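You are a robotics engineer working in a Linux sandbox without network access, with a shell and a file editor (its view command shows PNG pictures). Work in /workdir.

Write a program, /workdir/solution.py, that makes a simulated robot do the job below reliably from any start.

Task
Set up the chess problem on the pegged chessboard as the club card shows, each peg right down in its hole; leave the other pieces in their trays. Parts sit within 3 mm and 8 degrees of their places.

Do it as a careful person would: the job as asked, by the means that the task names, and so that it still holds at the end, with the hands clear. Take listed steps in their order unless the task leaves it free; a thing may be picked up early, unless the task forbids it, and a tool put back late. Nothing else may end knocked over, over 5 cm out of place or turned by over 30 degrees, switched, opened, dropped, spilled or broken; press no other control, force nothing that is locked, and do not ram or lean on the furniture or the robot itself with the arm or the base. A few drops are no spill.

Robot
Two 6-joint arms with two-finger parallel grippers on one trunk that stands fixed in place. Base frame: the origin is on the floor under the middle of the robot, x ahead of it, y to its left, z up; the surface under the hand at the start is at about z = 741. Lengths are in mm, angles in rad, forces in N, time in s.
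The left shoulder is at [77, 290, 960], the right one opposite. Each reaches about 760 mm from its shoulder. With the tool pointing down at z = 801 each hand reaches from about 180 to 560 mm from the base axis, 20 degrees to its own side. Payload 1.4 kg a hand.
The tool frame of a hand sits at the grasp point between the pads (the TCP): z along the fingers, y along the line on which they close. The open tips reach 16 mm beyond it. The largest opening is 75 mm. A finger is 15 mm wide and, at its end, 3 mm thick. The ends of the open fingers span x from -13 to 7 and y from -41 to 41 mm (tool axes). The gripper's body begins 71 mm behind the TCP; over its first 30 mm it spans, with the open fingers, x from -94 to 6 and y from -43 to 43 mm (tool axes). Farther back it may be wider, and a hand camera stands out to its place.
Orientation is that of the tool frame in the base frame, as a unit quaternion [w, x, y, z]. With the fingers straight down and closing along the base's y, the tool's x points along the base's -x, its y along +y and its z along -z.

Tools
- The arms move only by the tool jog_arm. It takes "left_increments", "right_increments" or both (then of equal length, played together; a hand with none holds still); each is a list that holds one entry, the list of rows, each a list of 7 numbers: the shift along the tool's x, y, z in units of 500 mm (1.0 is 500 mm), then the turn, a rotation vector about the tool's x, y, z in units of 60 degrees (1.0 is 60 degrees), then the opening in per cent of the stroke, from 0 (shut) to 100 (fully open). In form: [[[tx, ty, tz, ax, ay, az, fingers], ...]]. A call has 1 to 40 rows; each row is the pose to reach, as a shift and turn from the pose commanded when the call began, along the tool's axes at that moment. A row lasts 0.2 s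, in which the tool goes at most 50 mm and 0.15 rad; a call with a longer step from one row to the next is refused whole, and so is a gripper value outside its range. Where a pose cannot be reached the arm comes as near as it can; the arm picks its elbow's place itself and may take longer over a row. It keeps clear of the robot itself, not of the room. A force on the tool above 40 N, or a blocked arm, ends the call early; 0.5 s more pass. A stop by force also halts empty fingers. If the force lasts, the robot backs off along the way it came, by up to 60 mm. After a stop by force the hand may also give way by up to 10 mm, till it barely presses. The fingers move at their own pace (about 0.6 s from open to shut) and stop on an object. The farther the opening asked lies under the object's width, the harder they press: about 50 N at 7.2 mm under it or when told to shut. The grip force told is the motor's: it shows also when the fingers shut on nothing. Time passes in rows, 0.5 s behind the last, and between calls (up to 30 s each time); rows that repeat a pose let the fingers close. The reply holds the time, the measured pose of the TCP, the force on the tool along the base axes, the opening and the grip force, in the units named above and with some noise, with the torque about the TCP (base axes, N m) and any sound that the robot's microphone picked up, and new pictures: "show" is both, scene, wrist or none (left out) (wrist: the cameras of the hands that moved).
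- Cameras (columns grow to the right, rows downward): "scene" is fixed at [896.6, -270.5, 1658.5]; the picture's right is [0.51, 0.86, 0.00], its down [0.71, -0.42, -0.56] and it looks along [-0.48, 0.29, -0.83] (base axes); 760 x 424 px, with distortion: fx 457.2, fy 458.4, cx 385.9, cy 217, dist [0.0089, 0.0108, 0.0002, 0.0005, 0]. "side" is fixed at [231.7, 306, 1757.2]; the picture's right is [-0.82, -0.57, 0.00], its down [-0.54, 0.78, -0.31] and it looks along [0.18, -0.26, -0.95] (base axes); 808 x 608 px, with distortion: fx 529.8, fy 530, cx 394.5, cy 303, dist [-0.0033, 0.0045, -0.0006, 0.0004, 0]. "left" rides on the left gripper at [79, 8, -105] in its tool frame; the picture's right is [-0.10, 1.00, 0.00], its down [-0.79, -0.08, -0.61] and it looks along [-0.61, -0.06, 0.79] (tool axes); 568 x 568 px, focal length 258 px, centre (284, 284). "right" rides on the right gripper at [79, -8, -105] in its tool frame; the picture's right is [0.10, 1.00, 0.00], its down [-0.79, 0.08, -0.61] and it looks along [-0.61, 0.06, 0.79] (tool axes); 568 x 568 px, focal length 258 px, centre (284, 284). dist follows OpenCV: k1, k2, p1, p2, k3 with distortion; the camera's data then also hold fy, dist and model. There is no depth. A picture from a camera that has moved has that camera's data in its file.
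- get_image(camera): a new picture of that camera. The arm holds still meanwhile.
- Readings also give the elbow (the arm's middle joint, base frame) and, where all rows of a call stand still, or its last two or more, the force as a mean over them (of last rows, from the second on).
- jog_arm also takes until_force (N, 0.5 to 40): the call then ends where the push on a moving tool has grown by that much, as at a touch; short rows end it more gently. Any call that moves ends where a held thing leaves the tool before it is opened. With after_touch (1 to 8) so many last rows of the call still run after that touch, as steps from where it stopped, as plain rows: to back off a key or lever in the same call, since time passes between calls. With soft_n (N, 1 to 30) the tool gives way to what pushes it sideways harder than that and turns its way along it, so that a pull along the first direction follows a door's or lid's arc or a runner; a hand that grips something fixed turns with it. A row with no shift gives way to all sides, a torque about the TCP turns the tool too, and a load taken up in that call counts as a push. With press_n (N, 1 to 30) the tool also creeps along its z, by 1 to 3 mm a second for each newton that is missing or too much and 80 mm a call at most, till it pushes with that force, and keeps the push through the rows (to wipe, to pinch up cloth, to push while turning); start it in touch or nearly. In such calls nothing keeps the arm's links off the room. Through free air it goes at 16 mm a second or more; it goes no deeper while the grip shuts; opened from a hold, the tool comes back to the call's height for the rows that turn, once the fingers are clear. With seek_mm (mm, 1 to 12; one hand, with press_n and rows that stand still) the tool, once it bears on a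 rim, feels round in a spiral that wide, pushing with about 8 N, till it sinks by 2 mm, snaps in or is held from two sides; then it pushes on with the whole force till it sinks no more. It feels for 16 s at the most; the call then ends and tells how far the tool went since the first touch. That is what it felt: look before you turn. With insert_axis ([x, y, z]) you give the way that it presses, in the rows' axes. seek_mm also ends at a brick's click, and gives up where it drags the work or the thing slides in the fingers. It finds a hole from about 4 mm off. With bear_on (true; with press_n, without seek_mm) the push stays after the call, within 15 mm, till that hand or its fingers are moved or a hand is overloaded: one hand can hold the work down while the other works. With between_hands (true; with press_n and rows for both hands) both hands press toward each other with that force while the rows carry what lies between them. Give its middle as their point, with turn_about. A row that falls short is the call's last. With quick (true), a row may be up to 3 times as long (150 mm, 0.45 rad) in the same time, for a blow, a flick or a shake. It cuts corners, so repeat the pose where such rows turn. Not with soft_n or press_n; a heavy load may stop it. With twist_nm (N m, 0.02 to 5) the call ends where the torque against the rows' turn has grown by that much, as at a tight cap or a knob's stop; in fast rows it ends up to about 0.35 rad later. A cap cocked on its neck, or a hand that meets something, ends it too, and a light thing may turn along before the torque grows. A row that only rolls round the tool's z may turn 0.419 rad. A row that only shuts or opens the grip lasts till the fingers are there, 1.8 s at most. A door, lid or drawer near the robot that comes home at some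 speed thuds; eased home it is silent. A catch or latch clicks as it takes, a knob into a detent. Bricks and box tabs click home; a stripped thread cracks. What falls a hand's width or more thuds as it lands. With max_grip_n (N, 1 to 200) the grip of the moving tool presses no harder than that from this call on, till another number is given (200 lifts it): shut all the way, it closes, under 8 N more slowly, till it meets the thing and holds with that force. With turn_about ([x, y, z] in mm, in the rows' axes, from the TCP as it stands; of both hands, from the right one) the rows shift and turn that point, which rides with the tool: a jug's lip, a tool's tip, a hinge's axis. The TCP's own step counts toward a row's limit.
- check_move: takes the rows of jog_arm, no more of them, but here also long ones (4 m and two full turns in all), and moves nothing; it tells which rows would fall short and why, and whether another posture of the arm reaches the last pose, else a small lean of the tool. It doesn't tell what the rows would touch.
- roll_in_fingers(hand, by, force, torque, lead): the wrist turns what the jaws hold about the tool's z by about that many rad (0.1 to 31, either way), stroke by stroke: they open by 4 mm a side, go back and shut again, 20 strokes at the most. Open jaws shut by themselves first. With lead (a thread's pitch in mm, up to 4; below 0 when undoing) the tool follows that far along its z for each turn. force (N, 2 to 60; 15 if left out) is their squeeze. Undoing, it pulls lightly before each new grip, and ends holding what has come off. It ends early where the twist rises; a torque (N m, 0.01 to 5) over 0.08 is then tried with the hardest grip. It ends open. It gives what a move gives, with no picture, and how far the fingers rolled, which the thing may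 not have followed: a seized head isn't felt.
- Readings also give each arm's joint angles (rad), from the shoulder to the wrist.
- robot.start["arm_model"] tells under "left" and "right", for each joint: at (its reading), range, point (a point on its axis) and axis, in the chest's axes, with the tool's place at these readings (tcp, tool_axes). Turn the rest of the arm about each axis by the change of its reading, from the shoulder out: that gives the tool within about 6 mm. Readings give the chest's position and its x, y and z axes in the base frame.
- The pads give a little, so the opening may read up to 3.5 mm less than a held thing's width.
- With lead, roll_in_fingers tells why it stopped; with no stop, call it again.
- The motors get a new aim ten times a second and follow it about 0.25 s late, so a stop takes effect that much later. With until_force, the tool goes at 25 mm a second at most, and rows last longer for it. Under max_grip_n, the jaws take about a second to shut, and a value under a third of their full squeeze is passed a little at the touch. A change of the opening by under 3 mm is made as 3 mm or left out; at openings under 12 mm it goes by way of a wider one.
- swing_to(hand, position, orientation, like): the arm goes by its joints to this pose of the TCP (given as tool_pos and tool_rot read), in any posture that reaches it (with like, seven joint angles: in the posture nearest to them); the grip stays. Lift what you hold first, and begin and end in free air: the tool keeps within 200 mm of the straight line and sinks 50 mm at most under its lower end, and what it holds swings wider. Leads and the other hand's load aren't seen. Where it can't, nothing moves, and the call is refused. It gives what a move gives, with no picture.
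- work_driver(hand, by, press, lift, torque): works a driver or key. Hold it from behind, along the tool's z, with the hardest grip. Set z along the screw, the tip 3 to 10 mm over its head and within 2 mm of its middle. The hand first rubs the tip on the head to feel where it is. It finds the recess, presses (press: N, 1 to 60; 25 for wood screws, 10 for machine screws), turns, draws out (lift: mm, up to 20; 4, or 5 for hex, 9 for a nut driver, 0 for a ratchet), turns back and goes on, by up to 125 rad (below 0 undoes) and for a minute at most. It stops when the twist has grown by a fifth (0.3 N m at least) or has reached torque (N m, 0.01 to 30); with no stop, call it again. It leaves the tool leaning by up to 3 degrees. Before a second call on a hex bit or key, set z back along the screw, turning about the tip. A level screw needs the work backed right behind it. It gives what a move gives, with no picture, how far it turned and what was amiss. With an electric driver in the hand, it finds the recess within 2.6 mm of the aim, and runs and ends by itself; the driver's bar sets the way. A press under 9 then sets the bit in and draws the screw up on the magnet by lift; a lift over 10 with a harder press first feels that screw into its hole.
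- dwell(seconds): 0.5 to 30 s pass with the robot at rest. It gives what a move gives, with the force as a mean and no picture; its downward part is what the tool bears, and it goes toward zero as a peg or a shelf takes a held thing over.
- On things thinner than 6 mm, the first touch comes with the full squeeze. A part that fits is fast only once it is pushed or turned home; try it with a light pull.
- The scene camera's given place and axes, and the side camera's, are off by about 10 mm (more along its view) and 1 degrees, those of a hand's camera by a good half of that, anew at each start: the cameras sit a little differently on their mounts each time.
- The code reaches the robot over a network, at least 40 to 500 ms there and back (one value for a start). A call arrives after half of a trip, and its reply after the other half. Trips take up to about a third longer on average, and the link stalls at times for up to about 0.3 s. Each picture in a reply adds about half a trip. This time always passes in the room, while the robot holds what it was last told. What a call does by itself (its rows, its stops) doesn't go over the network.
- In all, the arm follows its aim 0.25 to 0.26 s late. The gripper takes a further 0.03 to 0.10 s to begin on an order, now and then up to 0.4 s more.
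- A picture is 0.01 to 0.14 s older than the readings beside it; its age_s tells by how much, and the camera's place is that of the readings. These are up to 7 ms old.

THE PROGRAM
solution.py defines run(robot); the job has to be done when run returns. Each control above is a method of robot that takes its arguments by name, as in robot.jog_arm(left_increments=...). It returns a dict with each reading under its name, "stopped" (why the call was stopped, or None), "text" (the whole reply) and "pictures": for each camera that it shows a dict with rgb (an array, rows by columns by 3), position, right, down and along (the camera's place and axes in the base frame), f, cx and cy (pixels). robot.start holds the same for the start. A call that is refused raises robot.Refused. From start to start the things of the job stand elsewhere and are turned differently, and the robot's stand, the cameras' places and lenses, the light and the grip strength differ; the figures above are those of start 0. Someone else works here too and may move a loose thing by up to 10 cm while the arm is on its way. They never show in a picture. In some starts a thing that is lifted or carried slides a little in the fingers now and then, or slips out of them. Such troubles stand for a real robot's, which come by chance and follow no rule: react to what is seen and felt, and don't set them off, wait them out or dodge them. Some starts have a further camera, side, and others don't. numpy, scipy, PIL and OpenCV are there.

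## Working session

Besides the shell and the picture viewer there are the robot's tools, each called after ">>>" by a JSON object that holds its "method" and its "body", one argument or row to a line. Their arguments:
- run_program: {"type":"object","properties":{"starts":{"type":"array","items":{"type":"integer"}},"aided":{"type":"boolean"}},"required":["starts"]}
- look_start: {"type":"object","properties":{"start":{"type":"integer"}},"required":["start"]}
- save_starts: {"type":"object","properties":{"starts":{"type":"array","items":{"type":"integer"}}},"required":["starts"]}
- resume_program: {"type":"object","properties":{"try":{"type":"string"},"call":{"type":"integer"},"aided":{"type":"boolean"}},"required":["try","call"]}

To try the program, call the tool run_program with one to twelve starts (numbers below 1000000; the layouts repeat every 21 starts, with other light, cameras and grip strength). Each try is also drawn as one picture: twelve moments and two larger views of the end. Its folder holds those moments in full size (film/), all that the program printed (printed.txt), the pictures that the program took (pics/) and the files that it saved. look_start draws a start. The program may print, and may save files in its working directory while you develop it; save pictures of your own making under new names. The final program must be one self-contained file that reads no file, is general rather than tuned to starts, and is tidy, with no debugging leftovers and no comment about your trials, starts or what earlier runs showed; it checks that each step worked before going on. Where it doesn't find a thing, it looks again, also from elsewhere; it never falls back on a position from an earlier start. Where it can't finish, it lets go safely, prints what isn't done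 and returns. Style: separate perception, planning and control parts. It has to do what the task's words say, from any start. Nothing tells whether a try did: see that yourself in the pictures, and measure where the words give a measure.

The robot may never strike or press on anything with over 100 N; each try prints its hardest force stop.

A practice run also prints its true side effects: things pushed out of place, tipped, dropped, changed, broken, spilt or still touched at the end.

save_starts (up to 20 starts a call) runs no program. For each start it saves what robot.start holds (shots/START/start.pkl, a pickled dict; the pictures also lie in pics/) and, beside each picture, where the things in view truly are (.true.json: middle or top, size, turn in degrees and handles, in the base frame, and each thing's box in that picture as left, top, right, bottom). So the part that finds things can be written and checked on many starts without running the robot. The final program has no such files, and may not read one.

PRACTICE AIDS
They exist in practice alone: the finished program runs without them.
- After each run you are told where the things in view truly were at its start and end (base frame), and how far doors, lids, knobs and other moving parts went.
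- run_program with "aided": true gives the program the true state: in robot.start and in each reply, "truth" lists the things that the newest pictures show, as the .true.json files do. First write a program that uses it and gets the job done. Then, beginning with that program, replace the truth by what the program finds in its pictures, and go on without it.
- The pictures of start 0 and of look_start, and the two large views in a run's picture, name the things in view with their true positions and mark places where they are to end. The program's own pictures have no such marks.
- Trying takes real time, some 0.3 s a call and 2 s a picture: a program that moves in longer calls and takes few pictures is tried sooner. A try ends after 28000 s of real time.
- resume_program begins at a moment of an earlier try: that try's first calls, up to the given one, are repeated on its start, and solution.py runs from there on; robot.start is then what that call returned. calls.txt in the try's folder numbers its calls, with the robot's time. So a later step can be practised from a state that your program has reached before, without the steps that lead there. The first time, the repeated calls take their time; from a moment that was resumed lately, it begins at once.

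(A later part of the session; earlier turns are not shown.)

```bash
cd /workdir && cat src/j_grasps.py src/b_things.py
```

```text
# ======================================================================================
# Planning: grips, and the stops of a piece on its way to its square.
#
# A grip is known by its height on the piece and by its angle: the tool's tilt at which the
# held piece is upright. Far squares are reached only with a large tilt, and a lying piece
# can seldom be taken at such an angle. So it may have to be stood in a spare hole and
# gripped anew there, and before that to be laid down on the table another way round.
# ======================================================================================

GRIP_HEIGHTS = {"king": (54, 41, 26), "queen": (53.5, 40, 26), "bishop": (41, 34, 26),
                "rook": (40, 35, 26), "pawn": (33, 30, 27), "knight": (35, 30, 25)}
GRIP_ANGLES = np.arange(-160, 161, 4) * DEG
GRIP_DEPTHS = {11.0: 0.0, 7.0: 0.03, 5.5: 0.1, 4.0: 0.3}  # From the fingertips, with their risks.
LEEWAYS = {9.0: 0.0, 6.0: 0.15, 3.5: 0.5}  # Between each open pad and the piece, with their risks.
MOST_LEAN = 25 * DEG
RUN_UP = 5.0  # From the fingers to the piece as a push begins.


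def lean_risk(shape, lean):
    """The risk of setting a leaning peg into its hole and letting it swing upright in the fingers."""
    most = MOST_LEAN if shape.round else MOST_LEAN / 2
    return 1.2 * shortfall(-np.abs(lean), -most, -3 * DEG)


def pad_points(axes, depth):
    """Where on the pads (tool frame) to hold a piece: near their lowest corner."""
    inset = min(depth, 8.0)
    x = np.interp(axes[..., 2, 0], [-0.35, 0.35], [6.3 - inset, -4.9 + 0.42 * inset])
    return np.multiply.outer(x, EX) + (FINGERTIP - depth) * UP


def beyond_pad(points):
    """How far points (tool frame) lie outside the pads' outline."""
    x, z = points[..., 0], points[..., 2] - FINGERTIP
    return np.maximum(np.maximum(z, x - 6.3), 0.69 * z - 0.72 * (x + 4.9))


def resting_axes(piece):
    """The piece's axes; if it lies, rolled so that y is level."""
    if piece.upright:
        return piece.frame[:3, :3]
    across = unit(np.cross(UP, piece.axis) + 1e-6 * piece.frame[:3, 1])
    return np.c_[np.cross(across, piece.axis), across, piece.axis]


def lying_at(piece, spot, heading):
    axes = about(UP, heading) @ about(EY, piece.shape.resting_tilt) @ about(UP, np.pi / 2)
    frame = pose(axes, spot - axes[:, 2] * piece.shape.length / 2)
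    return replace(piece, frame=shifted(frame, UP * (spot[2] - out_of(frame, piece.shape.corners)[:, 2].min())))


@dataclass
class Hold:
    """A way for a hand to take a piece."""
    hand: str
    tool: np.ndarray  # In the piece's frame.
    height: float
    opening: float


class Holds:
    """For one hand and one pose of a piece: the safest tool pose for each grip, and its risk.
    A piece that is only thought to be there may be turned about its axis at will."""

    def __init__(self, room, piece, real):
        self.room, self.piece, self.real = room, piece, real
        self.heights = *GRIP_HEIGHTS[piece.shape.kind], piece.shape.length / 2
        self.risk = np.full((len(self.heights), len(GRIP_ANGLES)), np.inf)
        self.tools, self.openings = np.zeros(self.risk.shape + (4, 4)), np.zeros(self.risk.shape)
        if norm(level(piece.middle - shoulder(room.hand))) < 760:
            for row, skew in itertools.product(range(len(self.heights) - 1), (0, 15, -15, 30, -30, 45, -45)):
                if skew == 0 or (real and not piece.upright):
                    self._try(row, skew * DEG)
            if not piece.upright:
                self._try_ends(len(self.heights) - 1)

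    def _orientations(self, skew):
        """Tool axes with the fingers pointing downward, each with its column, roll and risk."""
        rolls, risks = np.arange(0, 360, 12) * DEG, np.zeros(30)
        if not self.piece.upright:
            aside = np.array([0, 7, -7, 14, -14] if self.real else [0]) * DEG
            rolls, risks = np.r_[aside, aside + np.pi], np.tile(0.8 * (aside / (14 * DEG))**2, 2)
        which, columns = np.indices((len(rolls), len(GRIP_ANGLES))).reshape(2, -1)
        axes = resting_axes(self.piece) @ about(EX, skew) @ facing(rolls[which], GRIP_ANGLES[columns])
        risks = risks[which] + (skew / (30 * DEG))**2
        if self.real and not self.piece.shape.round:
            off_flank = np.arccos(np.abs(unit(level(axes[:, :, 1] @ self.piece.frame[:3, :3]))[:, 1]).clip(0, 1))
            risks += np.interp(off_flank / DEG, [0, 25, 45, 70, 90], [0, 0.15, 1.0, 0.4, 0.3])
        downward = axes[:, 2, 2] < -0.5
        return axes[downward], columns[downward], risks[downward]

    def _try(self, row, skew):
        piece, height = self.piece, self.heights[row]
        axes, columns, risks = self._orientations(skew)
        width = piece.shape.width_at(height)
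        for depth, depth_risk in GRIP_DEPTHS.items():
            tools = pose(axes, piece.at(height) - (axes @ pad_points(axes, depth)[..., None])[..., 0])
            foot = carried(inverse(tools), piece.at([15.0])) + np.cross(piece.axis @ axes, EY)[:, None] * [[-6], [6]]
            basic = risks + 0.3 * row + depth_risk + shortfall(beyond_pad(foot).min(1), 0.5, 2.5)
            basic += self.room.posture_risk(tools, 10 if piece.upright else 40)
            for leeway, leeway_risk in LEEWAYS.items():
                opening = width / np.cos(skew) + 24 * abs(np.tan(skew)) + 2 * leeway
                self._rate(row, columns, tools, basic + leeway_risk, opening, width)

    def _try_ends(self, row):
        """The grip between peg's tip and top. It serves only for laying down, so its columns stand not for
        angles but for the side that the hand comes from."""
        piece, length, corners = self.piece, self.piece.shape.length, self.piece.shape.corners
        ends = piece.at(np.array([0, length]))
        ends[1, 2] = out_of(piece.frame, corners[corners[:, 2] > length - 0.5])[:, 2].max() - 1.5
        heading, tilt = lattice([-90, 90], np.arange(-32, 65, 4))[:, :2].T * DEG
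        axes, middle = facing(bearing(piece.axis) + heading, tilt), level(piece.middle) + ends[:, 2].min() * UP
        for depth, depth_risk in GRIP_DEPTHS.items():
            tools = pose(axes, middle - (axes @ pad_points(axes, depth)[..., None])[..., 0])
            basic = 0.3 * row + depth_risk + shortfall(-beyond_pad(carried(inverse(tools), ends)).max(1), 1.5, 4.0)
            basic += self.room.posture_risk(tools, 40)
            for leeway, leeway_risk in LEEWAYS.items():
                opening = min(length + 2 * leeway, FULL_OPENING)
                self._rate(row, (heading > 0).astype(int), tools, basic + leeway_risk, opening, length)

    def _rate(self, row, columns, tools, basic, opening, width):
        """Enters the tool poses that beat their column's best, trying the likeliest first."""
        order = np.lexsort((basic, columns))
        ranks = np.arange(len(order)) - np.searchsorted(columns[order], columns[order])
        for batch in (order[ranks < 2], order[ranks >= 2]):
            batch = batch[basic[batch] < self.risk[row, columns[batch]] - 0.02]
            tips = carried(tools[batch], lattice([-4.9, 6.3], np.array([-1, 1]) * (opening / 2 + 3), [FINGERTIP]))
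            batch = batch[self.room.scene.ground_gap(tips).min(1) > 0]
            if len(batch):
                fingers = hand_balls(self.room.hand, opening)[:2 * len(FINGER)]
                leeway = (self.piece.gap(carried(tools[batch], fingers)) - fingers[:, 3]).min(1)
                risks = basic[batch] + 0.3 * shortfall(leeway, 1.5, 4.0)
                risks += self.room.risk(tools[batch], hand_balls(self.room.hand, opening + 2.5, width))
                for k, risk in zip(batch, risks):
                    if risk < self.risk[row, columns[k]]:
                        cell = row, columns[k]
                        self.risk[cell], self.tools[cell], self.openings[cell] = risk, tools[k], opening

    @cached_property
    def putting_risk(self):
        """The risk of bringing the piece into this pose, for each grip that it comes in. At angles
        below zero, the piece's head and the fingers hide its peg from the camera."""
        risk = self.risk - 0.3 * np.arange(len(self.heights))[:, None]
        if self.piece.upright:
            risk[0] = (risk[0] + lean_risk(self.piece.shape, GRIP_ANGLES[:, None] - GRIP_ANGLES)).min(1)
            risk += np.interp(GRIP_ANGLES / DEG, [-20, 0, 16], [2.5, 0.3, 0.0])
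        return risk

    def hold(self, cell):
        return Hold(self.room.hand, inverse(self.piece.frame) @ self.tools[cell], self.heights[cell[0]],
                    self.openings[cell])


@dataclass
class Route:
    """The next move of a piece, to a hole or onto the table, and the risk of its whole way."""
    risk: float = np.inf
    hold: Hold = None
    stop: Piece = None


class Router:
    """Finds the safest way of one piece to a hole, with up to two stops between."""

    MOVE_RISK = 1.0

    def __init__(self, scene, eyes, piece, ignore=()):
        self.scene, self.piece, self.tables = scene, piece, {}
        self.rooms = {eye.hand: Room(scene, eye, ignore=[piece, *ignore]) for eye in eyes}

    def holds(self, stop, hand):
        if (stop, hand) not in self.tables:
            self.tables[stop, hand] = Holds(self.rooms[hand], stop, stop is self.piece)
        return self.tables[stop, hand]

    @property
    def taking_risk(self):
        return min(self.holds(self.piece, hand).risk.min() for hand in HANDS)

    def onward(self, start, goals):
        """The best move from one pose to any of some others, each given with the risk left there."""
        best = Route()
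        for hand, (goal, rest) in itertools.product(HANDS, sorted(goals.items(), key=lambda entry: entry[1])):
            taking = self.holds(start, hand)
            if taking.risk.min() + self.MOVE_RISK + rest < best.risk:
                risks = taking.risk + self.holds(goal, hand).putting_risk + self.MOVE_RISK + rest
                if risks.min() < best.risk:
                    best = Route(risks.min(), taking.hold(np.unravel_index(risks.argmin(), risks.shape)), goal)
        return best

    def _is_free(self, spot, radius):
        return all(norm(level(other.middle - spot)) > radius for other in self.rooms["left"].pieces)

    @cached_property
    def spare_holes(self):
        """The piece stood in some free holes along the board's near edge."""
        holes = sorted(map(self.scene.board.hole, SQUARES), key=lambda hole: hole @ self.scene.board.away)[:8]
        holes = np.array(sorted(holes, key=lambda hole: hole[1]))[[0, 2, 5, 7]]
        holes = np.vstack([holes, holes + 2 * SQUARE * self.scene.board.away])
        holes = holes[cdist(holes, [self.scene.board.hole(square) for square in self.scene.problem]).min(1) > 5]
        return [standing_in(self.piece, hole) for hole in holes if self._is_free(hole, 50)]

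    @cached_property
    def table_spots(self):
        """The piece laid on the table in front of the board, in several places and directions."""
        board = self.scene.board
        spots = [board.frame[:3, 3] - (BOARD_HALF + 85) * board.away + aside * np.cross(UP, board.away)
                 for aside in (-70, 70)]
        return [lying_at(self.piece, spot, heading * DEG) for spot in spots if self._is_free(spot, 85)
                for heading in range(0, 360, 30)]

    def route_to(self, goals):
        """The best route to any of some poses."""
        goals = dict.fromkeys(goals, 0.0)
        best = self.onward(self.piece, goals)
        least = self.taking_risk + 2 * self.MOVE_RISK
        for stops in (self.spare_holes, self.table_spots):
            if best.risk > least:
                goals.update({stop: self.onward(stop, goals).risk for stop in stops if stop not in goals})
                best = self.onward(self.piece, goals)
            least += 0.7
        return best


@dataclass
class Shove:
    """A push with the shut fingers that brings a lying piece to where it can be taken."""
    risk: float = np.inf
    hold: Hold = None
    stroke: np.ndarray = None


def shoved(piece, height, stroke):
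    """A lying piece after a push: pushed aside near an end, it swings round its other end."""
    ends = PEG_LENGTH + 3, GRIP_HEIGHTS[piece.shape.kind][0]
    if height not in ends:
        return replace(piece, frame=shifted(piece.frame, stroke))
    pivot = piece.at(sum(ends) - height)
    lever = level(piece.at(height) - pivot)
    return piece.moved(np.r_[0, 0, 0, turn_of(aligning(lever, lever + stroke))], pivot)


def plan_push(room, piece, height, stroke):
    """The risk and the start pose of the safest push against a lying piece. The fingers have to
    meet it low down, or they ride up over it."""
    heading, tilt, lift = lattice(np.arange(0, 360, 15) * DEG, np.arange(-16, 57, 8) * DEG, [1.5, 4, 7, 10, 13, 14.5]).T
    axes, balls, way = facing(bearing(stroke) + heading, tilt), hand_balls(room.hand, 0.0), unit(stroke)
    tips, floor = balls[balls[:, 2] > -20], out_of(piece.frame, piece.shape.corners)[:, 2].min()
    bottom = (axes[:, 2] @ tips[:, :3].T - tips[:, 3]).min(1)
    tools = pose(axes, level(piece.at(height) - 30 * way - axes @ [0.7, 0, FINGERTIP]) + np.outer(floor + lift - bottom, UP))
    tools = tools[joints_for(room.hand, tools)[1] > -40]

    def apart(tools):
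        return (piece.gap(carried(tools, tips)) - tips[:, 3]).min(1)

    for _ in range(5):
        tools = shifted(tools, np.outer(apart(tools), way))
    steepness = (apart(shifted(tools, 3 * UP)) - apart(tools)) / 3
    risks = shortfall(-steepness, -0.75, -0.05) * norm(stroke) / 12 + shortfall(-apart(tools), -1.0, -0.5)
    tools, risks = shifted(tools, -RUN_UP * way)[risks < 2], risks[risks < 2]
    if not len(tools):
        return np.inf, None
    along = [shifted(tools, share * (stroke + RUN_UP * way)) for share in np.linspace(0, 1, 2 + int(norm(stroke) / 15))]
    risks += np.max([room.posture_risk(poses, 40) + room.risk(poses, balls) for poses in along], axis=0)
    risks += 0.3 * shortfall(np.min([apart(shifted(tools, rise * UP)) for rise in (0, 4, 8)], axis=0), 1.0, 3.5)
    return risks.min(), tools[risks.argmin()]


def plan_shove(rooms, piece):
    """The shove after which a lying piece is most safely taken; its risk includes that."""
    best, head, across = Shove(), GRIP_HEIGHTS[piece.shape.kind][0], resting_axes(piece)[:, 1]
    pushes = [(height, side * across) for height in (PEG_LENGTH + 3, PEG_LENGTH + 0.3 * head, head) for side in (1, -1)]
    pushes += [(0.0, unit(level(piece.axis))), (piece.shape.length, -unit(level(piece.axis)))]
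    rooms = [room for room in rooms if norm(piece.middle - shoulder(room.hand)) < 780]
    for room, (height, way) in itertools.product(rooms, pushes):
        sunk = min(room.scene.ground_gap(out_of(piece.frame, piece.shape.filling[::7])).min(), 0)
        for length in (10, 18, 32, 50):
            after = shoved(piece, height, length * way)
            body = out_of(after.frame, piece.shape.filling[::7])
            if room.scene.ground_gap(body).min() < sunk - 1.5 or room.piece_gap(body, 0.0).min() < min(length / 2, 12):
                break
            risk, tool = plan_push(room, piece, height, length * way)
            if risk < best.risk:
                risk += min(Holds(room, after, True).risk.min() + length / 100, 5 - length / 30)
            if risk < best.risk:
                best = Shove(risk, Hold(room.hand, inverse(piece.frame) @ tool, height, 0.0), (length + RUN_UP) * way)
    return best


# ======================================================================================
# Planning: putting down a held piece. `grip` is the piece as it lies in the tool's frame.
# ======================================================================================

def orientations(in_tool, in_world, count):
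    """Tool axes, all round, that bring a direction in the tool onto one in the world."""
    return about(in_world, np.arange(count) * 2 * np.pi / count) @ aligning(in_tool, in_world)


def plan_entry(room, grip, height, width, hole, near=None):
    """The safest tool pose with the peg's tip at a hole's mouth, and the opening to let go with.
    The tool keeps these axes till the piece is home. None if there is no such pose."""
    best, least = None, np.inf
    tip, pivot, leans = grip.at(0.0), grip.at(height), np.arange(-28, 29, 4) * DEG
    for lean in sorted(leans, key=abs):
        axes = orientations(about(EY, lean) @ grip.axis, UP, 45)
        entry, home = pose(axes, hole - axes @ tip), pose(axes, hole + (height - PEG_LENGTH) * UP - axes @ pivot)
        basic = np.minimum(lean_risk(grip.shape, lean), 2.0) + abs(lean) + np.maximum(
            room.posture_risk(entry, 3), room.posture_risk(home, 10))
        if near is not None:
            basic += angle_between(axes[:, :, 1], near[:3, 1])
        load = placed(grip.frame, grip.shape.balls)
        basic += shortfall((room.piece_gap(carried(entry, load), load[:, 3]) - load[:, 3]).min(1), 0, 6)
        for leeway, leeway_risk in ((6.0, 0.0), (3.5, 0.3)):
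            fit, opening = np.flatnonzero(basic + leeway_risk < least), width + 2 * leeway
            if len(fit):
                risks = basic[fit] + leeway_risk + np.maximum(
                    room.risk(shifted(entry[fit], -3 * UP), hand_balls(room.hand, width)),
                    room.risk(home[fit], hand_balls(room.hand, width, opening)))
                if risks.min() < least:
                    best, least = (entry[fit[risks.argmin()]], opening), risks.min()
    return best


def plan_laying(room, grip, width, stops):
    """The safest tool pose that lays the held piece down like one of some stops, or None."""
    balls, tools, risks = hand_balls(room.hand, width, width + 12), [], []
    for stop, pitch in itertools.product(stops, np.array([0, 6, -6, 14, -14, 30, -30]) * DEG):
        axes = orientations(grip.axis, about(resting_axes(stop)[:, 1], pitch) @ stop.axis, 90)
        axes = axes[(np.abs(axes[:, 2, 1]) < 0.1) & (axes[:, 2, 2] < 0)]
        lowest = (axes[:, 2] @ out_of(grip.frame, grip.shape.corners).T).min(1)
        drop = np.maximum(lowest - (axes[:, 2] @ balls[:, :3].T - balls[:, 3]).min(1) + 0.7, 0)
        tools.extend(pose(axes, level(stop.middle - axes @ grip.middle) + np.outer(TABLE + drop - lowest, UP)))
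        risks.extend(0.15 * drop + 3 * abs(pitch))
    if not tools:
        return None
    tools = np.array(tools)
    risks += room.posture_risk(tools, 40) + room.risk(tools, balls)
    return tools[risks.argmin()] if np.isfinite(risks.min()) else None
# The open left gripper's outline as its camera sees it (tool frame), how each corner follows
# the opening, and the corners at which a sharp edge to the next one begins.
GRIPPER_CORNERS = np.array([
    [6.3, -62.33, -65.41], [6.3, -62.2, -52.7], [6.3, -44.74, -10.89], [6.3, -40.05, 16.0],
    [6.3, -37.38, 16.0], [-4.89, -37.38, 16.0], [-17.58, -37.55, 2.76], [-55.01, -40.2, -37.84],
    [-1.38, -15.13, -68.75], [-1.19, -3.19, -68.86], [6.3, 2.5, -74.58], [6.3, 2.44, -68.06],
    [6.3, 6.12, -62.39], [6.3, 25.05, -62.42], [-44.89, 39.36, -27.56], [-17.58, 37.55, 2.76],
    [-4.89, 37.38, 16.0], [6.3, 37.38, 16.0], [6.3, 40.05, 16.0], [6.3, 44.74, -10.89],
    [6.3, 60.4, -48.82], [6.3, 60.54, -53.16], [6.3, 60.57, -68.12]])
GRIPPER_TRAVEL = np.array([-0.5] * 8 + [0.0] * 2 + [0.5] * 13)
GRIPPER_EDGES = np.array([0, 1, 2, 3, 4, 5, 6, 8, 10, 12, 14, 15, 16, 17, 18, 19, 21])


def gripper_outline(hand, opening):
    return (GRIPPER_CORNERS + np.outer(GRIPPER_TRAVEL * (opening - FULL_OPENING), EY)) * [1, SIDE[hand], 1]


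# ======================================================================================
# The things of the job. The frames of board and trays lie on the table, under their middles.
# ======================================================================================

TABLE = 741.0  # All heights count from the table; what it differs from this goes into the arms' errors.
SQUARE, BOARD_HALF, BOARD_TOP = 30.0, 140.0, 22.0
TRAY_HALF = np.array([130.0, 155.0])
TRAY_FLOOR, RIM_TOP, RIM_WIDTH = 5.0, 9.0, 4.0
RACK_MIDDLE, RACK_HALF, RACK_TOP = np.array([0.0, -30.0]), np.array([90.0, 65.0]), 17.0
RACK_HOLES = lattice([-60, 0, 60], [-65, 5], [RACK_TOP])
HOLE_RADIUS, PEG_LENGTH = 3.2, 10.0
COLOURS = ("white", "black")
SQUARES = [file + rank for file in "abcdefgh" for rank in "12345678"]


def box(middle, half, top):
    """The low and high corner of a box that stands on the table."""
    return np.r_[np.subtract(middle, half), 0.0], np.r_[np.add(middle, half), top]


BOARD_BOX = box([0, 0], BOARD_HALF, BOARD_TOP)
TRAY_BOXES = [box([0, 0], TRAY_HALF, TRAY_FLOOR), box(RACK_MIDDLE, RACK_HALF, RACK_TOP)] + [
    box(way * (TRAY_HALF - RIM_WIDTH / 2), np.where(way, RIM_WIDTH / 2, TRAY_HALF), RIM_TOP)
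    for way in np.array([[1, 0], [-1, 0], [0, 1], [0, -1]])]


def ball_profile(middle, radius, start):
    angles = np.linspace(np.arcsin((start - middle) / radius), 1.4, 9)
    return list(zip(middle + radius * np.sin(angles), radius * np.cos(angles)))


class Shape:
    """A kind of piece. Its frame sits at the peg's tip, with z up its axis. It is turned to a
    profile of (height, radius); slabs of (half thickness, [(height, x)]) are added to that."""

    FOOT = [(0, 1.4), (3, 2.9), (10, 2.9), (10.01, 9.5), (14, 9.5)]

    def __init__(self, kind, profile, slabs=()):
        self.kind, self.profile, self.round = kind, np.array(self.FOOT + profile, float), not slabs
        edges = np.diff(self.profile, axis=0)
        hollow = 1 + np.flatnonzero(edges[:-1, 0] * edges[1:, 1] > edges[:-1, 1] * edges[1:, 0])
        circle = about(UP, np.arange(28) * np.pi / 14)[:, :, 0] * 1.004
        self.parts = [np.vstack([radius * circle + height * UP for height, radius in self.profile[first:last + 1]])
                      for first, last in zip(np.r_[0, hollow], np.r_[hollow, len(edges)])]
        self.parts += [np.array([[x, y, height] for height, x in outline for y in (-half, half)], float)
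                       for half, outline in slabs]
        self.corners = np.vstack(self.parts)
        self.firsts = np.cumsum([0] + [len(part) for part in self.parts])
        self.length = self.corners[:, 2].max()
        self.rolls = [0.0] if self.round else np.arange(30, 360, 60) * DEG

    @cached_property
    def _faces(self):
        return [np.unique(ConvexHull(part).equations.round(4), axis=0) for part in self.parts]

    def contains(self, points):
        return np.any([(points @ faces[:, :3].T + faces[:, 3]).max(-1) < 0 for faces in self._faces], axis=0)

    @cached_property
    def filling(self):
        """Points a millimetre apart all through the piece."""
        points = lattice(np.arange(-11, 12), np.arange(-10, 11), np.arange(0.5, self.length))
        return points[self.contains(points)]

    @cached_property
    def balls(self):
        """Balls along the axis that hold the piece."""
        heights = np.linspace(3, self.length - 3, int(self.length / 6))
        return np.array([[0, 0, height, 1 + norm(self.filling[np.abs(self.filling[:, 2] - height) < 3, :2]).max()]
                         for height in heights])

    @cached_property
    def resting_tilt(self):
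        """How far the axis is from the vertical when the piece lies on its flank."""
        head = self.corners[self.corners[:, 2] > 25]
        return np.pi / 2 + np.arctan((9.5 - head[:, 1]) / (head[:, 2] - 14)).min()

    def width_at(self, height):
        """The width that pads meet round a height."""
        return 2 * norm(self.filling[np.abs(self.filling[:, 2] - height) < 6, :2]).max()

    @cached_property
    def _distances(self):
        outside = np.ones((31, 31, int(self.length) + 8), bool)
        outside[tuple((self.filling + [15, 15, 3.5]).round().astype(int).T)] = False
        return np.where(outside, ndimage.distance_transform_edt(outside) - 0.4,
                        0.6 - ndimage.distance_transform_edt(~outside))

    def gap(self, points):
        """How far points lie outside the piece; below zero inside it."""
        cells = points + [15, 15, 3.5]
        inner = np.clip(cells, 0, np.array(self._distances.shape) - 1)
        gap = norm(cells - inner)
        near = gap < 20
        gap[near] += ndimage.map_coordinates(self._distances, inner[near].T, order=1)
        gap[~near] += 4
        return gap


SHAPES = {shape.kind: shape for shape in (
    Shape("king", [(16, 7.4), (40, 4.6), (42, 7.5), (44, 4.8), (55, 7.3), (57, 3), (57.2, 1.8), (62, 1.8),
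                   (62.1, 3.4), (65.5, 3.4), (65.6, 1.8), (69, 1.8)]),
    Shape("queen", [(16, 7.3), (39, 4.1), (40.7, 7.2), (42.7, 4.2), (54.8, 8.1), (55.7, 3)]
          + ball_profile(57.8, 2.4, 56.3)),
    Shape("bishop", [(16, 7.0), (33, 3.8), (34.7, 6.8), (36.5, 3.8), (39, 5.5), (41.5, 6.0), (45, 4.8)]
          + ball_profile(51.2, 2.0, 49.9)),
    Shape("rook", [(16, 7.4), (34, 5.8), (35.5, 8.1), (42.5, 8.1), (45.8, 7.7)]),
    Shape("pawn", [(16, 6.5), (25.3, 3.6), (26.8, 5.8)] + ball_profile(33.4, 6.0, 28.3)),
    Shape("knight", [(16, 7.6), (19.3, 7.0)],
          [(4.0, [(19.3, 5.2), (48.8, 1.0), (48.8, 0), (41, -6), (31, -8), (19.3, -6.4)]),
           (3.4, [(45, 2.2), (36, 9.8), (33, 8.6), (32.3, 5.5), (38, 1)])]))}
```

```bash
cd /workdir/dev && cat trace.py n.sh cl.py show.py fit.py; ls ../runs | tail -12
```

```text
PROBLEM={'g1':('white','king'),'d5':('white','queen'),'h6':('white','knight'),'g2':('white','pawn'),'h8':('black','king'),'e8':('black','rook'),'g7':('black','pawn'),'h7':('black','pawn')}
CUR={};STAT=[]
def _wrap(cls,name,before=None,after=None):
    f=getattr(cls,name)
    def g(s,*a,**k):
        if before:before(s,*a,**k)
        r=f(s,*a,**k)
        try:
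            if after:after(s,r,*a,**k)
        except Exception:note('DEV ERROR',_tb.format_exc()[-300:])
        return r
    setattr(cls,name,g)
def _tr(p):
    ts=[t for k,t in TRUTH.items() if k.startswith(f'{p.colour} pegged {p.shape.kind}')]
    if not ts or 'pegged chessboard' not in TRUTH:return ''
    S=CUR['job'].scene;t=min(ts,key=lambda t:norm(to_world(S,t['centre'])-p.middle))
    return f"| truth d{p.middle-to_world(S,t['centre'])} tilt {t['tilt']} @{t['call']}"
def _pd(p): return f"{p} {p.middle} tilt {angle_between(p.axis,UP)/DEG:.0f} head {bearing(p.axis)/DEG:.0f} {_tr(p)}"
def _td(T): return f"{T[:3,3]} tilt {-np.arcsin(T[2,0])/DEG:.0f} head {bearing(-T[:3,0])/DEG:.0f} roll {np.arcsin(T[2,1])/DEG:.0f}"
def _tag(t):
    def f(s,*a,**k):TAG[0]=t
    return f
def _loc0(s,v,lm):CUR['T']=v.tool
def _loc(s,r,v,lm):
    d=twist_between(CUR['T'],v.tool)
    if not r or norm(d[:3])>5:note('   locate',v.hand[0],TAG[0],r,d*[1,1,1,57,57,57])
_wrap(Eye,'locate',_loc0,_loc)
def _fol(s,r,piece,pivot,axes,spreads):
    record('fit',views=[v.n for v in s.free],piece=(*piece.name,r[0].frame),prior=piece.frame,pivot=pivot,axes=axes,spreads=spreads,agree=r[1],others=[(*p.name,p.frame) for p in s.scene.pieces]);CUR.setdefault('ag',[]).append(f'{r[1]:.2f}')
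_wrap(Tracker,'follow',None,_fol)
def _ag():return '/'.join(CUR.pop('ag',[]))
_wrap(Handler,'_aim_at_piece',_tag('aim'),lambda s,r,*a:note('  aim',_ag(),'shift',r[:3,3]-(s.piece.frame@s.hold.tool)[:3,3],'togo',r[:3,3]-s.arm.tool[:3,3],'lead',s.arm.command[:3,3]-s.arm.reading[:3,3]))
def _m0(s,*a,**k):CUR['g']=s.grip
def _m(s,r,*a,**k):
    g=CUR['g'];h=s.hold.height;note('  held',_ag(),'open',s.arm.opening,'pivot',s.grip.at(h),'gamma %.0f out %.0f'%(np.arctan2(-s.grip.axis[0],-s.grip.axis[2])/DEG,s.grip.axis[1]/DEG),'dtip',s.grip.at(0)-g.at(0),'tilt %.0f'%(angle_between(s.held.axis,UP)/DEG),('tip %s'%(s.held.at(0)-CUR['hole'])) if TAG[0]=='set' else '',_tr(s.held))
_wrap(Handler,'_measure',_m0,_m)
def _si(s,hole):TAG[0]='set';CUR['hole']=hole
_wrap(Handler,'set_in',_si,lambda s,r,h:note('  seated',_ag(),_pd(s.piece)))
_wrap(Handler,'_come_over',None,lambda s,r,h:note('  over',_td(s.arm.tool)))
_wrap(Handler,'_enter',None,lambda s,r,h:r or (note('  ENTER FAILED'),STAT.append('miss')))
_wrap(Handler,'_stand_up',lambda s,*a:note('  stand up'))
_wrap(Handler,'lay_down',_tag('lay'),lambda s,r,*a:note('  laid',_pd(s.piece)))
_wrap(Handler,'recover',lambda s,*a:note('  RECOVER',_ag(),_sys.exc_info()[1]))
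_wrap(Crew,'examine',_tag('examine'));_wrap(Crew,'survey',_tag('survey'))
_wrap(Crew,'find_furniture',_tag('over'),lambda s,r,n:record('scene',board=s.scene.board.frame,trays=[t.frame for t in s.scene.trays]))
def _cr(s,r,c):
    F={q:s._figure(np.mean(p,0)) for q,p in s.patches.items() if p};note('card',len(F),r==PROBLEM,'%.2f'%min([f[1] for f in F.values()]+[9]))
    if r and r!=PROBLEM:STAT.append('WRONG CARD')
_wrap(Card,'read',None,_cr);_wrap(Crew,'read_card',_tag('card'))
_wrap(Scene,'lose',lambda s,p:note('  LOSE',TAG[0],_pd(p)))
def _s0(s,views,spots,*a,**k):
    CUR['known']=list(s.pieces)
    if s.lost:record('search',views=[v.n for v in views],spots=spots,pieces=[(*p.name,p.frame) for p in s.pieces],lost=[(*p.name,p.frame) for p in s.lost])
_wrap(Scene,'search',_s0,lambda s,r,*a,**k:[note('  found',_pd(p)) for p in s.pieces if p not in CUR['known']])
def _h0(s,router,plan):
    p=router.piece;T=p.frame@plan.hold.tool;k='S' if isinstance(plan,Shove) else 'H' if plan.stop.upright else 'T';STAT.append(k)
    note(' PLAN',k,_pd(p),f'risk {plan.risk:.1f}',plan.hold.hand,'s',plan.hold.height,f'open {plan.hold.opening:.0f}',_td(T),f'skew {np.arcsin(T[:3,1]@p.axis)/DEG:.0f}','pad',into(T,p.at(plan.hold.height)),'to',plan.stroke if k=='S' else plan.stop.middle)
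_wrap(Job,'_handle',_h0)
import sys as _sys
def _a0(s,sq):
    note('ADVANCE',sq,s.steps[sq],'surprises',s.crew.surprises,f'cpu {_time.process_time()-CUR["t0"]:.0f}');flush_views()
    if s.steps[sq]==0:STAT.append(sq+':')
    snapshot(s.crew,str(_N[0]),problem=s.scene.problem,failed=s.scene.failed_poses,steps=dict(s.steps),lost=[(*p.name,p.frame) for p in s.scene.lost])
    if STAT.count('!')>=LIMIT:raise RuntimeError('too many setbacks')
_wrap(Job,'_advance',_a0)
def _sb(s,msg):Exception.__init__(s,msg);note('SETBACK',msg);STAT.append('!')
Setback.__init__=_sb
_wrap(Job,'__init__',lambda s,r:CUR.update(job=s))
LIMIT=12;RESUME=None
_wrap(Crew,'inspect_board',_tag('inspect'),lambda s,r:(note('inspected',_ag()),STAT.append('inspect')))
_wrap(Job,'take_stock',lambda s:(note('STOCK',s.crew.surprises),STAT.append('stock')))
_run=run
def run(robot):
    robot=Proxy(robot);CUR['t0']=_time.process_time();del STAT[:]
    try:
        if RESUME:
            job=CUR['job']=Job.__new__(Job);job.crew,x=restore(robot,RESUME);job.crew.surprises=0;job.scene=job.crew.scene;job.scene.problem=x['problem'];job.scene.failed_poses=x.get('failed',[]);job.steps=x['steps'];job.scene.lost=[Piece(a,SHAPES[k],f) for a,k,f in x['lost']]
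            print(job.work(),job.open_squares());job.clear_hands()
        else:_run(robot)
    except Exception: print(_tb.format_exc()[-150:]);note(_tb.format_exc())
    print(*STAT,f'cpu {_time.process_time()-CUR["t0"]:.0f}');flush_views();record('truth',truth=TRUTH)
#!/bin/bash
# n.sh run first last : notes between calls
awk -v a=$2 -v b=$3 '{n=substr($1,2,length($1)-2)+0; if(n>=a&&n<=b)print}' /workdir/runs/$1/notes.txt | sed 's/  */ /g; s/\[ /[/g; s/ \]/]/g; s/| truth//' | cut -c1-${4:-230}
"cl.py run first last: calls"
from lib import *
R=records(sys.argv[1])
for r in R:
    if r['kind']=='call' and int(sys.argv[2])<=r['call']<=int(sys.argv[3]) and r['name']=='jog_arm':
        h=[k for k in r['kw'] if 'incr' in k][0].split('_')[0];rows=np.array(r['kw'][h+'_increments'][0]);T=rd(r['reply'],h);q=r['reply']
        print(r['call'],h[0],len(rows),'cmd',(T[:3,:3]@rows[-1,:3]*500).round(1),'at',T[:3,3],f"t{-np.arcsin(T[2,0])/DEG:.0f} h{bearing(-T[:3,0])/DEG:.0f}",'F',np.round(q[h+'_contact_force']),'w',q[h+'_grip_width'],q['stopped'] or '')
"show.py run [first last] : all views, with fitted pieces"
from lib import *
run=sys.argv[1];R=records(run);V=views_of(R)
if len(sys.argv)>2:V=[v for v in V if int(sys.argv[2])<=v.n<=int(sys.argv[3])]
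ims=[]
for v in V:
    im=gam(v.rgb).copy()
    for r in R:
        if r['kind']=='fit' and v.n in r['views']:
            p=Piece(r['piece'][0],SHAPES[r['piece'][1]],r['piece'][2])
            for a in v.project(p.outline(v)[0])[::2]:cv2.circle(im,tuple(a.round().astype(int).tolist()),1,(0,255,0),-1)
    cv2.putText(im,f'{v.n} {v.hand[0]} {v.tag}',(5,25),0,.9,(255,255,0),2);ims.append(im)
n=min(5,int(np.ceil(np.sqrt(len(ims)*1.3))));s=min(568,1500//n);save('show.png',grid(ims,n,(s,s)))
"fit.py run first last [half]: crops of the fits"
from lib import *
run=sys.argv[1];R=records(run);V={v.n:v for v in views_of(R)};best={}
for r in R:
    if r['kind']=='fit' and int(sys.argv[2])<=r['call']<=int(sys.argv[3]) and r['agree']>best.get(r['call'],{'agree':-9})['agree']:best[r['call']]=r
a=[];b=[]
for r in best.values():
    p=Piece(r['piece'][0],SHAPES[r['piece'][1]],r['piece'][2])
    for n in r['views']:
        im=crop(V[n],p.middle,half=float(sys.argv[4]) if len(sys.argv)>4 else 42,size=210);cv2.putText(im,f"{n}{V[n].hand[0]} {r['agree']:.2f}",(3,14),0,.5,(255,255,0),1);a.append(im);b.append(crop(V[n],p.middle,[p],half=float(sys.argv[4]) if len(sys.argv)>4 else 42,size=210))
a,b=a[:7],b[:7];save('fit.png',grid(a+b,len(a)))
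021_start5
021_start6
022_start2
023_start13
023_start14
023_start15
023_start16
023_start17
023_start19
023_start20
023_start5
023_start6
```

```bash
cd /workdir/dev && cat ../runs/023_start13/printed.txt | cut -c1-600; grep -n "ADVANCE\|SETBACK\|PLAN\|STOCK" ../runs/023_start13/notes.txt | sed 's/  */ /g' | cut -c1-260 | head -70
```

```text
Looking again, as the fingers don't get down to the white knight.
Looking again, as the fingers don't get down to the white knight.
Looking again, as the fingers don't get down to the white knight.
Looking again, as the white knight isn't in the fingers.
Looking again, as the fingers don't get down to the white knight.
Looking again, as things round the white knight aren't where they were.
Looking again, as the left arm stopped short (stopped in row 8 (left hand): the held thing left the tool; the commanded pose is now the measured one).
Looking again, as things round the white queen aren't where they were.
Looking again, as things round the white queen aren't where they were.
Looking again, as the white knight isn't found.
Looking again, as the left camera doesn't find the board.
Looking again, as the left camera doesn't find the board.
Starting over, as the left camera doesn't find the board.
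Looking again, as the left camera doesn't find the board.
Looking again, as the left camera doesn't find the board.
Starting over, as the left camera doesn't find the board.
Not done: the board, the trays or the card couldn't be made out.
stock e8: H h8: T H h7: H g7: H h6: T ! T ! S H ! T ! S S T ! T ! d5: T H ! H ! H ! H g2: T H g1: T H stock inspect h6: S T ! stock ! ! ! stock ! ! ! cpu 626
1:[0] STOCK 0
19:[56] ADVANCE e8 0 surprises 0 cpu 35
20:[60] PLAN H black rook [ 442.1 -485.5 757. ] tilt 79 head -157 | truth d[ 0.8 -1.4 -0. ] tilt 80 @60 risk 1.7 right s 40 open 41 [ 424.9 -493.8 769.1] tilt -27 head -144 roll -3 skew -15 pad [-2. -0. 9.] to [665.6 -84.7 775.9]
34:[106] ADVANCE h8 0 surprises 0 cpu 50
35:[111] PLAN T black king [ 659.9 -439.6 753.3] tilt 93 head -64 | truth d[ 0.2 0.4 -0.7] tilt 93 @111 risk 4.2 right s 41 open 38 [ 659.3 -441.7 764.1] tilt 35 head -49 roll 1 skew -15 pad [ 2.3 0. 12. ] to [331.1 -92.1 749.4]
43:[128] ADVANCE h8 1 surprises 0 cpu 65
44:[132] PLAN H black king [330.3 -93.5 749.5] tilt 93 head 90 | truth d[ 0.6 -1.9 0.5] tilt 93 @132 risk 1.6 right s 54 open 32 [330.1 -70.4 758.5] tilt -33 head 90 roll 0 skew 0 pad [-2.6 0. 10.5] to [ 652.8 -173.8 787.5]
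63:[182] ADVANCE h7 0 surprises 0 cpu 81
64:[188] PLAN H black pawn [ 573.2 -505.7 765. ] tilt 0 head -152 | truth d[ 0.2 -0.6 -0. ] tilt 0 @188 risk 1.1 right s 33 open 30 [ 569.7 -504.1 781.9] tilt 28 head -24 roll 0 skew -0 pad [-1.7 -0. 5. ] to [ 623.1 -169.5 772.7]
81:[255] ADVANCE g7 0 surprises 0 cpu 95
82:[261] PLAN H black pawn [ 480.9 -505.7 765. ] tilt 0 head 127 | truth d[ 0.2 -1.2 -0. ] tilt 0 @261 risk 1.4 right s 33 open 30 [ 477.4 -504. 781.9] tilt 28 head -24 roll -0 skew 0 pad [-1.7 -0. 5. ] to [ 627.3 -139.8 772.7]
99:[321] ADVANCE h6 0 surprises 0 cpu 107
100:[327] PLAN T white knight [544.3 141.7 753.4] tilt 97 head -159 | truth d[ 0.7 -0.5 0.4] tilt 97 @327 risk 5.8 left s 30 open 33 [536.1 139. 764.5] tilt 25 head 5 roll 2 skew -15 pad [ 2.3 -0. 12. ] to [331.1 -92.1 748.8]
106:[336] SETBACK the fingers don't get down to the white knight
108:[337] ADVANCE h6 1 surprises 0 cpu 146
109:[342] PLAN T white knight [544.2 141.7 753.5] tilt 97 head -159 | truth d[ 0.7 -0.5 0.5] tilt 97 @342 risk 5.7 left s 24.4 open 61 [543.2 144.3 765. ] tilt 24 head -69 roll 0 skew -83 pad [ 2.1 0. 11.6] to [331.1 -92.1 748.8]
115:[355] SETBACK the fingers don't get down to the white knight
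117:[356] ADVANCE h6 2 surprises 0 cpu 163
118:[361] PLAN S white knight [544.3 141.7 753.5] tilt 97 head -159 | truth d[ 0.8 -0.5 0.5] tilt 97 @361 risk 1.6 left s 35 open 0 [524.2 150.8 769.4] tilt 24 head 51 roll -0 skew 30 pad [ 10.1 -16. 14.3] to [ 8.1 -21.5 -0. ]
124:[377] ADVANCE h6 3 surprises 0 cpu 188
129:[381] ADVANCE h6 4 surprises 0 cpu 191
130:[385] PLAN H white knight [560.6 142.6 754.3] tilt 97 head -143 | truth d[-0. 0.2 1.3] tilt 97 @385 risk 5.4 left s 35 open 44 [550.6 134.9 765.3] tilt -24 head -127 roll 2 skew -15 pad [-3.2 -0. 12. ] to [512.8 -93. 777.4]
136:[401] SETBACK the fingers don't get down to the white knight
138:[402] ADVANCE h6 5 surprises 0 cpu 210
139:[407] PLAN T white knight [560.2 142.6 754.1] tilt 96 head -143 | truth d[ 0.7 -0.7 1.1] tilt 97 @407 risk 5.6 left s 35 open 44 [548.8 133.1 764.4] tilt 32 head 53 roll -2 skew 15 pad [ 2.3 0. 12. ] to [331.1 -92.1 748.8]
148:[424] SETBACK the white knight isn't in the fingers
151:[425] ADVANCE h6 6 surprises 0 cpu 228
153:[433] ADVANCE h6 7 surprises 0 cpu 230
154:[437] PLAN S white knight [596.5 138.7 752.9] tilt 96 head 175 | truth d[-0.5 -0.2 -0.1] tilt 97 @437 risk 1.2 left s 20.5 open 0 [593.9 151.8 765.5] tilt 32 head 10 roll -0 skew 15 pad [ 3. -14.3 12.5] to [ -1.3 -14.9 -0. ]
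159:[454] ADVANCE h6 8 surprises 0 cpu 263
160:[458] PLAN S white knight [600.4 140. 752.8] tilt 96 head 177 | truth d[ 0.5 -0.2 -0.2] tilt 97 @458 risk 1.3 left s 20.5 open 0 [597.3 155.8 765.4] tilt 32 head -3 roll -0 skew 0 pad [ -0.2 -15.6 14.5] to [ -1.4 -23. -0. ]
164:[470] ADVANCE h6 9 surprises 0 cpu 292
167:[474] ADVANCE h6 10 surprises 0 cpu 296
168:[478] PLAN T white knight [598.5 130.1 755. ] tilt 96 head 172 | truth d[ -3.3 -10.8 2. ] tilt 97 @478 risk 4.8 left s 30 open 37 [588.7 131.4 764. ] tilt 28 head -8 roll 0 skew -0 pad [ 0.8 -0. 10.5] to [331.1 -92.1 748.8]
174:[487] SETBACK the fingers don't get down to the white knight
176:[488] ADVANCE h6 11 surprises 0 cpu 315
177:[492] PLAN T white knight [598.6 130.1 755.4] tilt 96 head 172 | truth d[ -3.2 -10.7 2.4] tilt 97 @492 risk 5.4 left s 30 open 37 [588.8 131.4 764.4] tilt 28 head -8 roll 0 skew 0 pad [ 0.8 0. 10.5] to [331.1 -92.1 748.8]
183:[500] SETBACK things round the white knight aren't where they were
185:[501] ADVANCE d5 0 surprises 0 cpu 333
188:[505] PLAN T white queen [679.6 190.5 753.1] tilt 91 head -112 | truth d[-0.3 -0.8 -1.9] tilt 92 @505 risk 4.8 left s 30.08253967598615 open 75 [673.4 193. 762.3] tilt 44 head -22 roll 0 skew -89 pad [ 1.6 -0. 11.3] to [351. 46.4 750. ]
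197:[525] ADVANCE d5 1 surprises 1 cpu 371
198:[529] PLAN H white queen [348.4 46.6 749.8] tilt 93 head -120 | truth d[-0.1 -1.4 -0.2] tilt 92 @529 risk 1.6 left s 53.5 open 34 [334.9 23.4 759. ] tilt -33 head -120 roll -0 skew 0 pad [-2.6 -0. 10.5] to [580.8 -42.2 783.1]
207:[545] SETBACK the left arm stopped short (stopped in row 8 (left hand): the held thing left the tool; the commanded pose is now the measured one)
210:[546] ADVANCE d5 2 surprises 1 cpu 378
212:[554] ADVANCE d5 3 surprises 1 cpu 385
213:[559] PLAN H white queen [395.9 -13.1 750.3] tilt 91 head -87 | truth d[-0.7 -0.2 0.3] tilt 92 @559 risk 2.9 left s 53.5 open 35 [395.6 -36.9 762. ] tilt -15 head -100 roll 7 skew 15 pad [-2.5 0. 12. ] to [580.8 -42.2 783.1]
215:[562] SETBACK things round the white queen aren't where they were
217:[563] ADVANCE d5 4 surprises 1 cpu 401
219:[572] ADVANCE d5 5 surprises 1 cpu 405
220:[577] PLAN H white queen [391.8 73.9 749.8] tilt 91 head -89 | truth d[-1. -1.1 -0.2] tilt 92 @577 risk 1.8 left s 53.5 open 34 [392.3 49.4 760. ] tilt -19 head -89 roll 0 skew 0 pad [-2.5 -0. 10.5] to [580.8 -42.2 783.1]
222:[579] SETBACK things round the white queen aren't where they were
224:[580] ADVANCE d5 6 surprises 1 cpu 412
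226:[584] PLAN H white queen [391.8 74. 750.1] tilt 92 head -89 | truth d[-0.9 -1. 0.1] tilt 92 @584 risk 2.3 left s 53.5 open 41 [391.8 48.1 759.9] tilt -28 head -104 roll -0 skew 15 pad [-2.6 -0. 10.5] to [580.8 -42.2 783.1]
240:[636] ADVANCE g2 0 surprises 1 cpu 436
243:[641] PLAN T white pawn [448.7 262. 754.5] tilt 100 head -180 | truth d[0.4 0.6 0.5] tilt 100 @641 risk 4.1 left s 33 open 30 [434.2 262. 764.2] tilt 12 head 0 roll 0 skew 0 pad [ 1.2 -0. 12. ] to [331.1 -92.1 749.4]
249:[658] ADVANCE g2 1 surprises 1 cpu 454
250:[663] PLAN H white pawn [331.7 -90.5 749.8] tilt 100 head 123 | truth d[ 0.2 -2. 0.8] tilt 100 @663 risk 2.2 right s 33 open 30 [322.2 -75.7 759.1] tilt -36 head 123 roll -0 skew -0 pad [-3.2 0. 12. ] to [ 478.9 -118.5 772.7]
267:[716] ADVANCE g1 0 surprises 1 cpu 469
270:[721] PLAN T white king [448. 171.9 754. ] tilt 90 head 142 | truth d[-2.3 -3.2 0. ] tilt 92 @721 risk 3.3 left s 41 open 25 [441.7 176.8 764.4] tilt 6 head -38 roll -0 skew -0 pad [-0.4 0. 10.5] to [331.1 -92.1 749.4]
276:[738] ADVANCE g1 1 surprises 2 cpu 486
277:[743] PLAN H white king [330.8 -89.6 749.5] tilt 92 head 121 | truth d[ 0.3 -1.1 0.5] tilt 93 @743 risk 1.7 right s 54 open 32 [319.2 -69.9 759.1] tilt -32 head 121 roll -0 skew 0 pad [-2.6 -0. 10.5] to [ 449.2 -114.2 787.5]
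291:[780] STOCK 2
301:[849] ADVANCE h6 0 surprises 0 cpu 521
302:[854] PLAN S white knight [599.8 128.9 752.9] tilt 96 head 172 | truth d[ 0.3 -0.1 -0.1] tilt 97 @854 risk 1.3 left s 20.5 open 0 [597.8 142.1 765.5] tilt 32 head 7 roll 0 skew 15 pad [ 3. -14.3 12.5] to [ -3.1 -22.8 -0. ]
306:[866] ADVANCE h6 1 surprises 0 cpu 541
309:[870] ADVANCE h6 2 surprises 0 cpu 544
310:[874] PLAN T white knight [598.4 118.9 755.1] tilt 96 head 172 | truth d[-3.2 -8.6 2.1] tilt 97 @874 risk 4.9 left s 30 open 37 [588.7 120.2 764.1] tilt 28 head -8 roll 0 skew 0 pad [ 0.8 0. 10.5] to [331. -92.8 748.8]
318:[898] ADVANCE h6 3 surprises 0 cpu 556
321:[903] ADVANCE h6 4 surprises 2 cpu 559
331:[994] SETBACK the white knight isn't found
```

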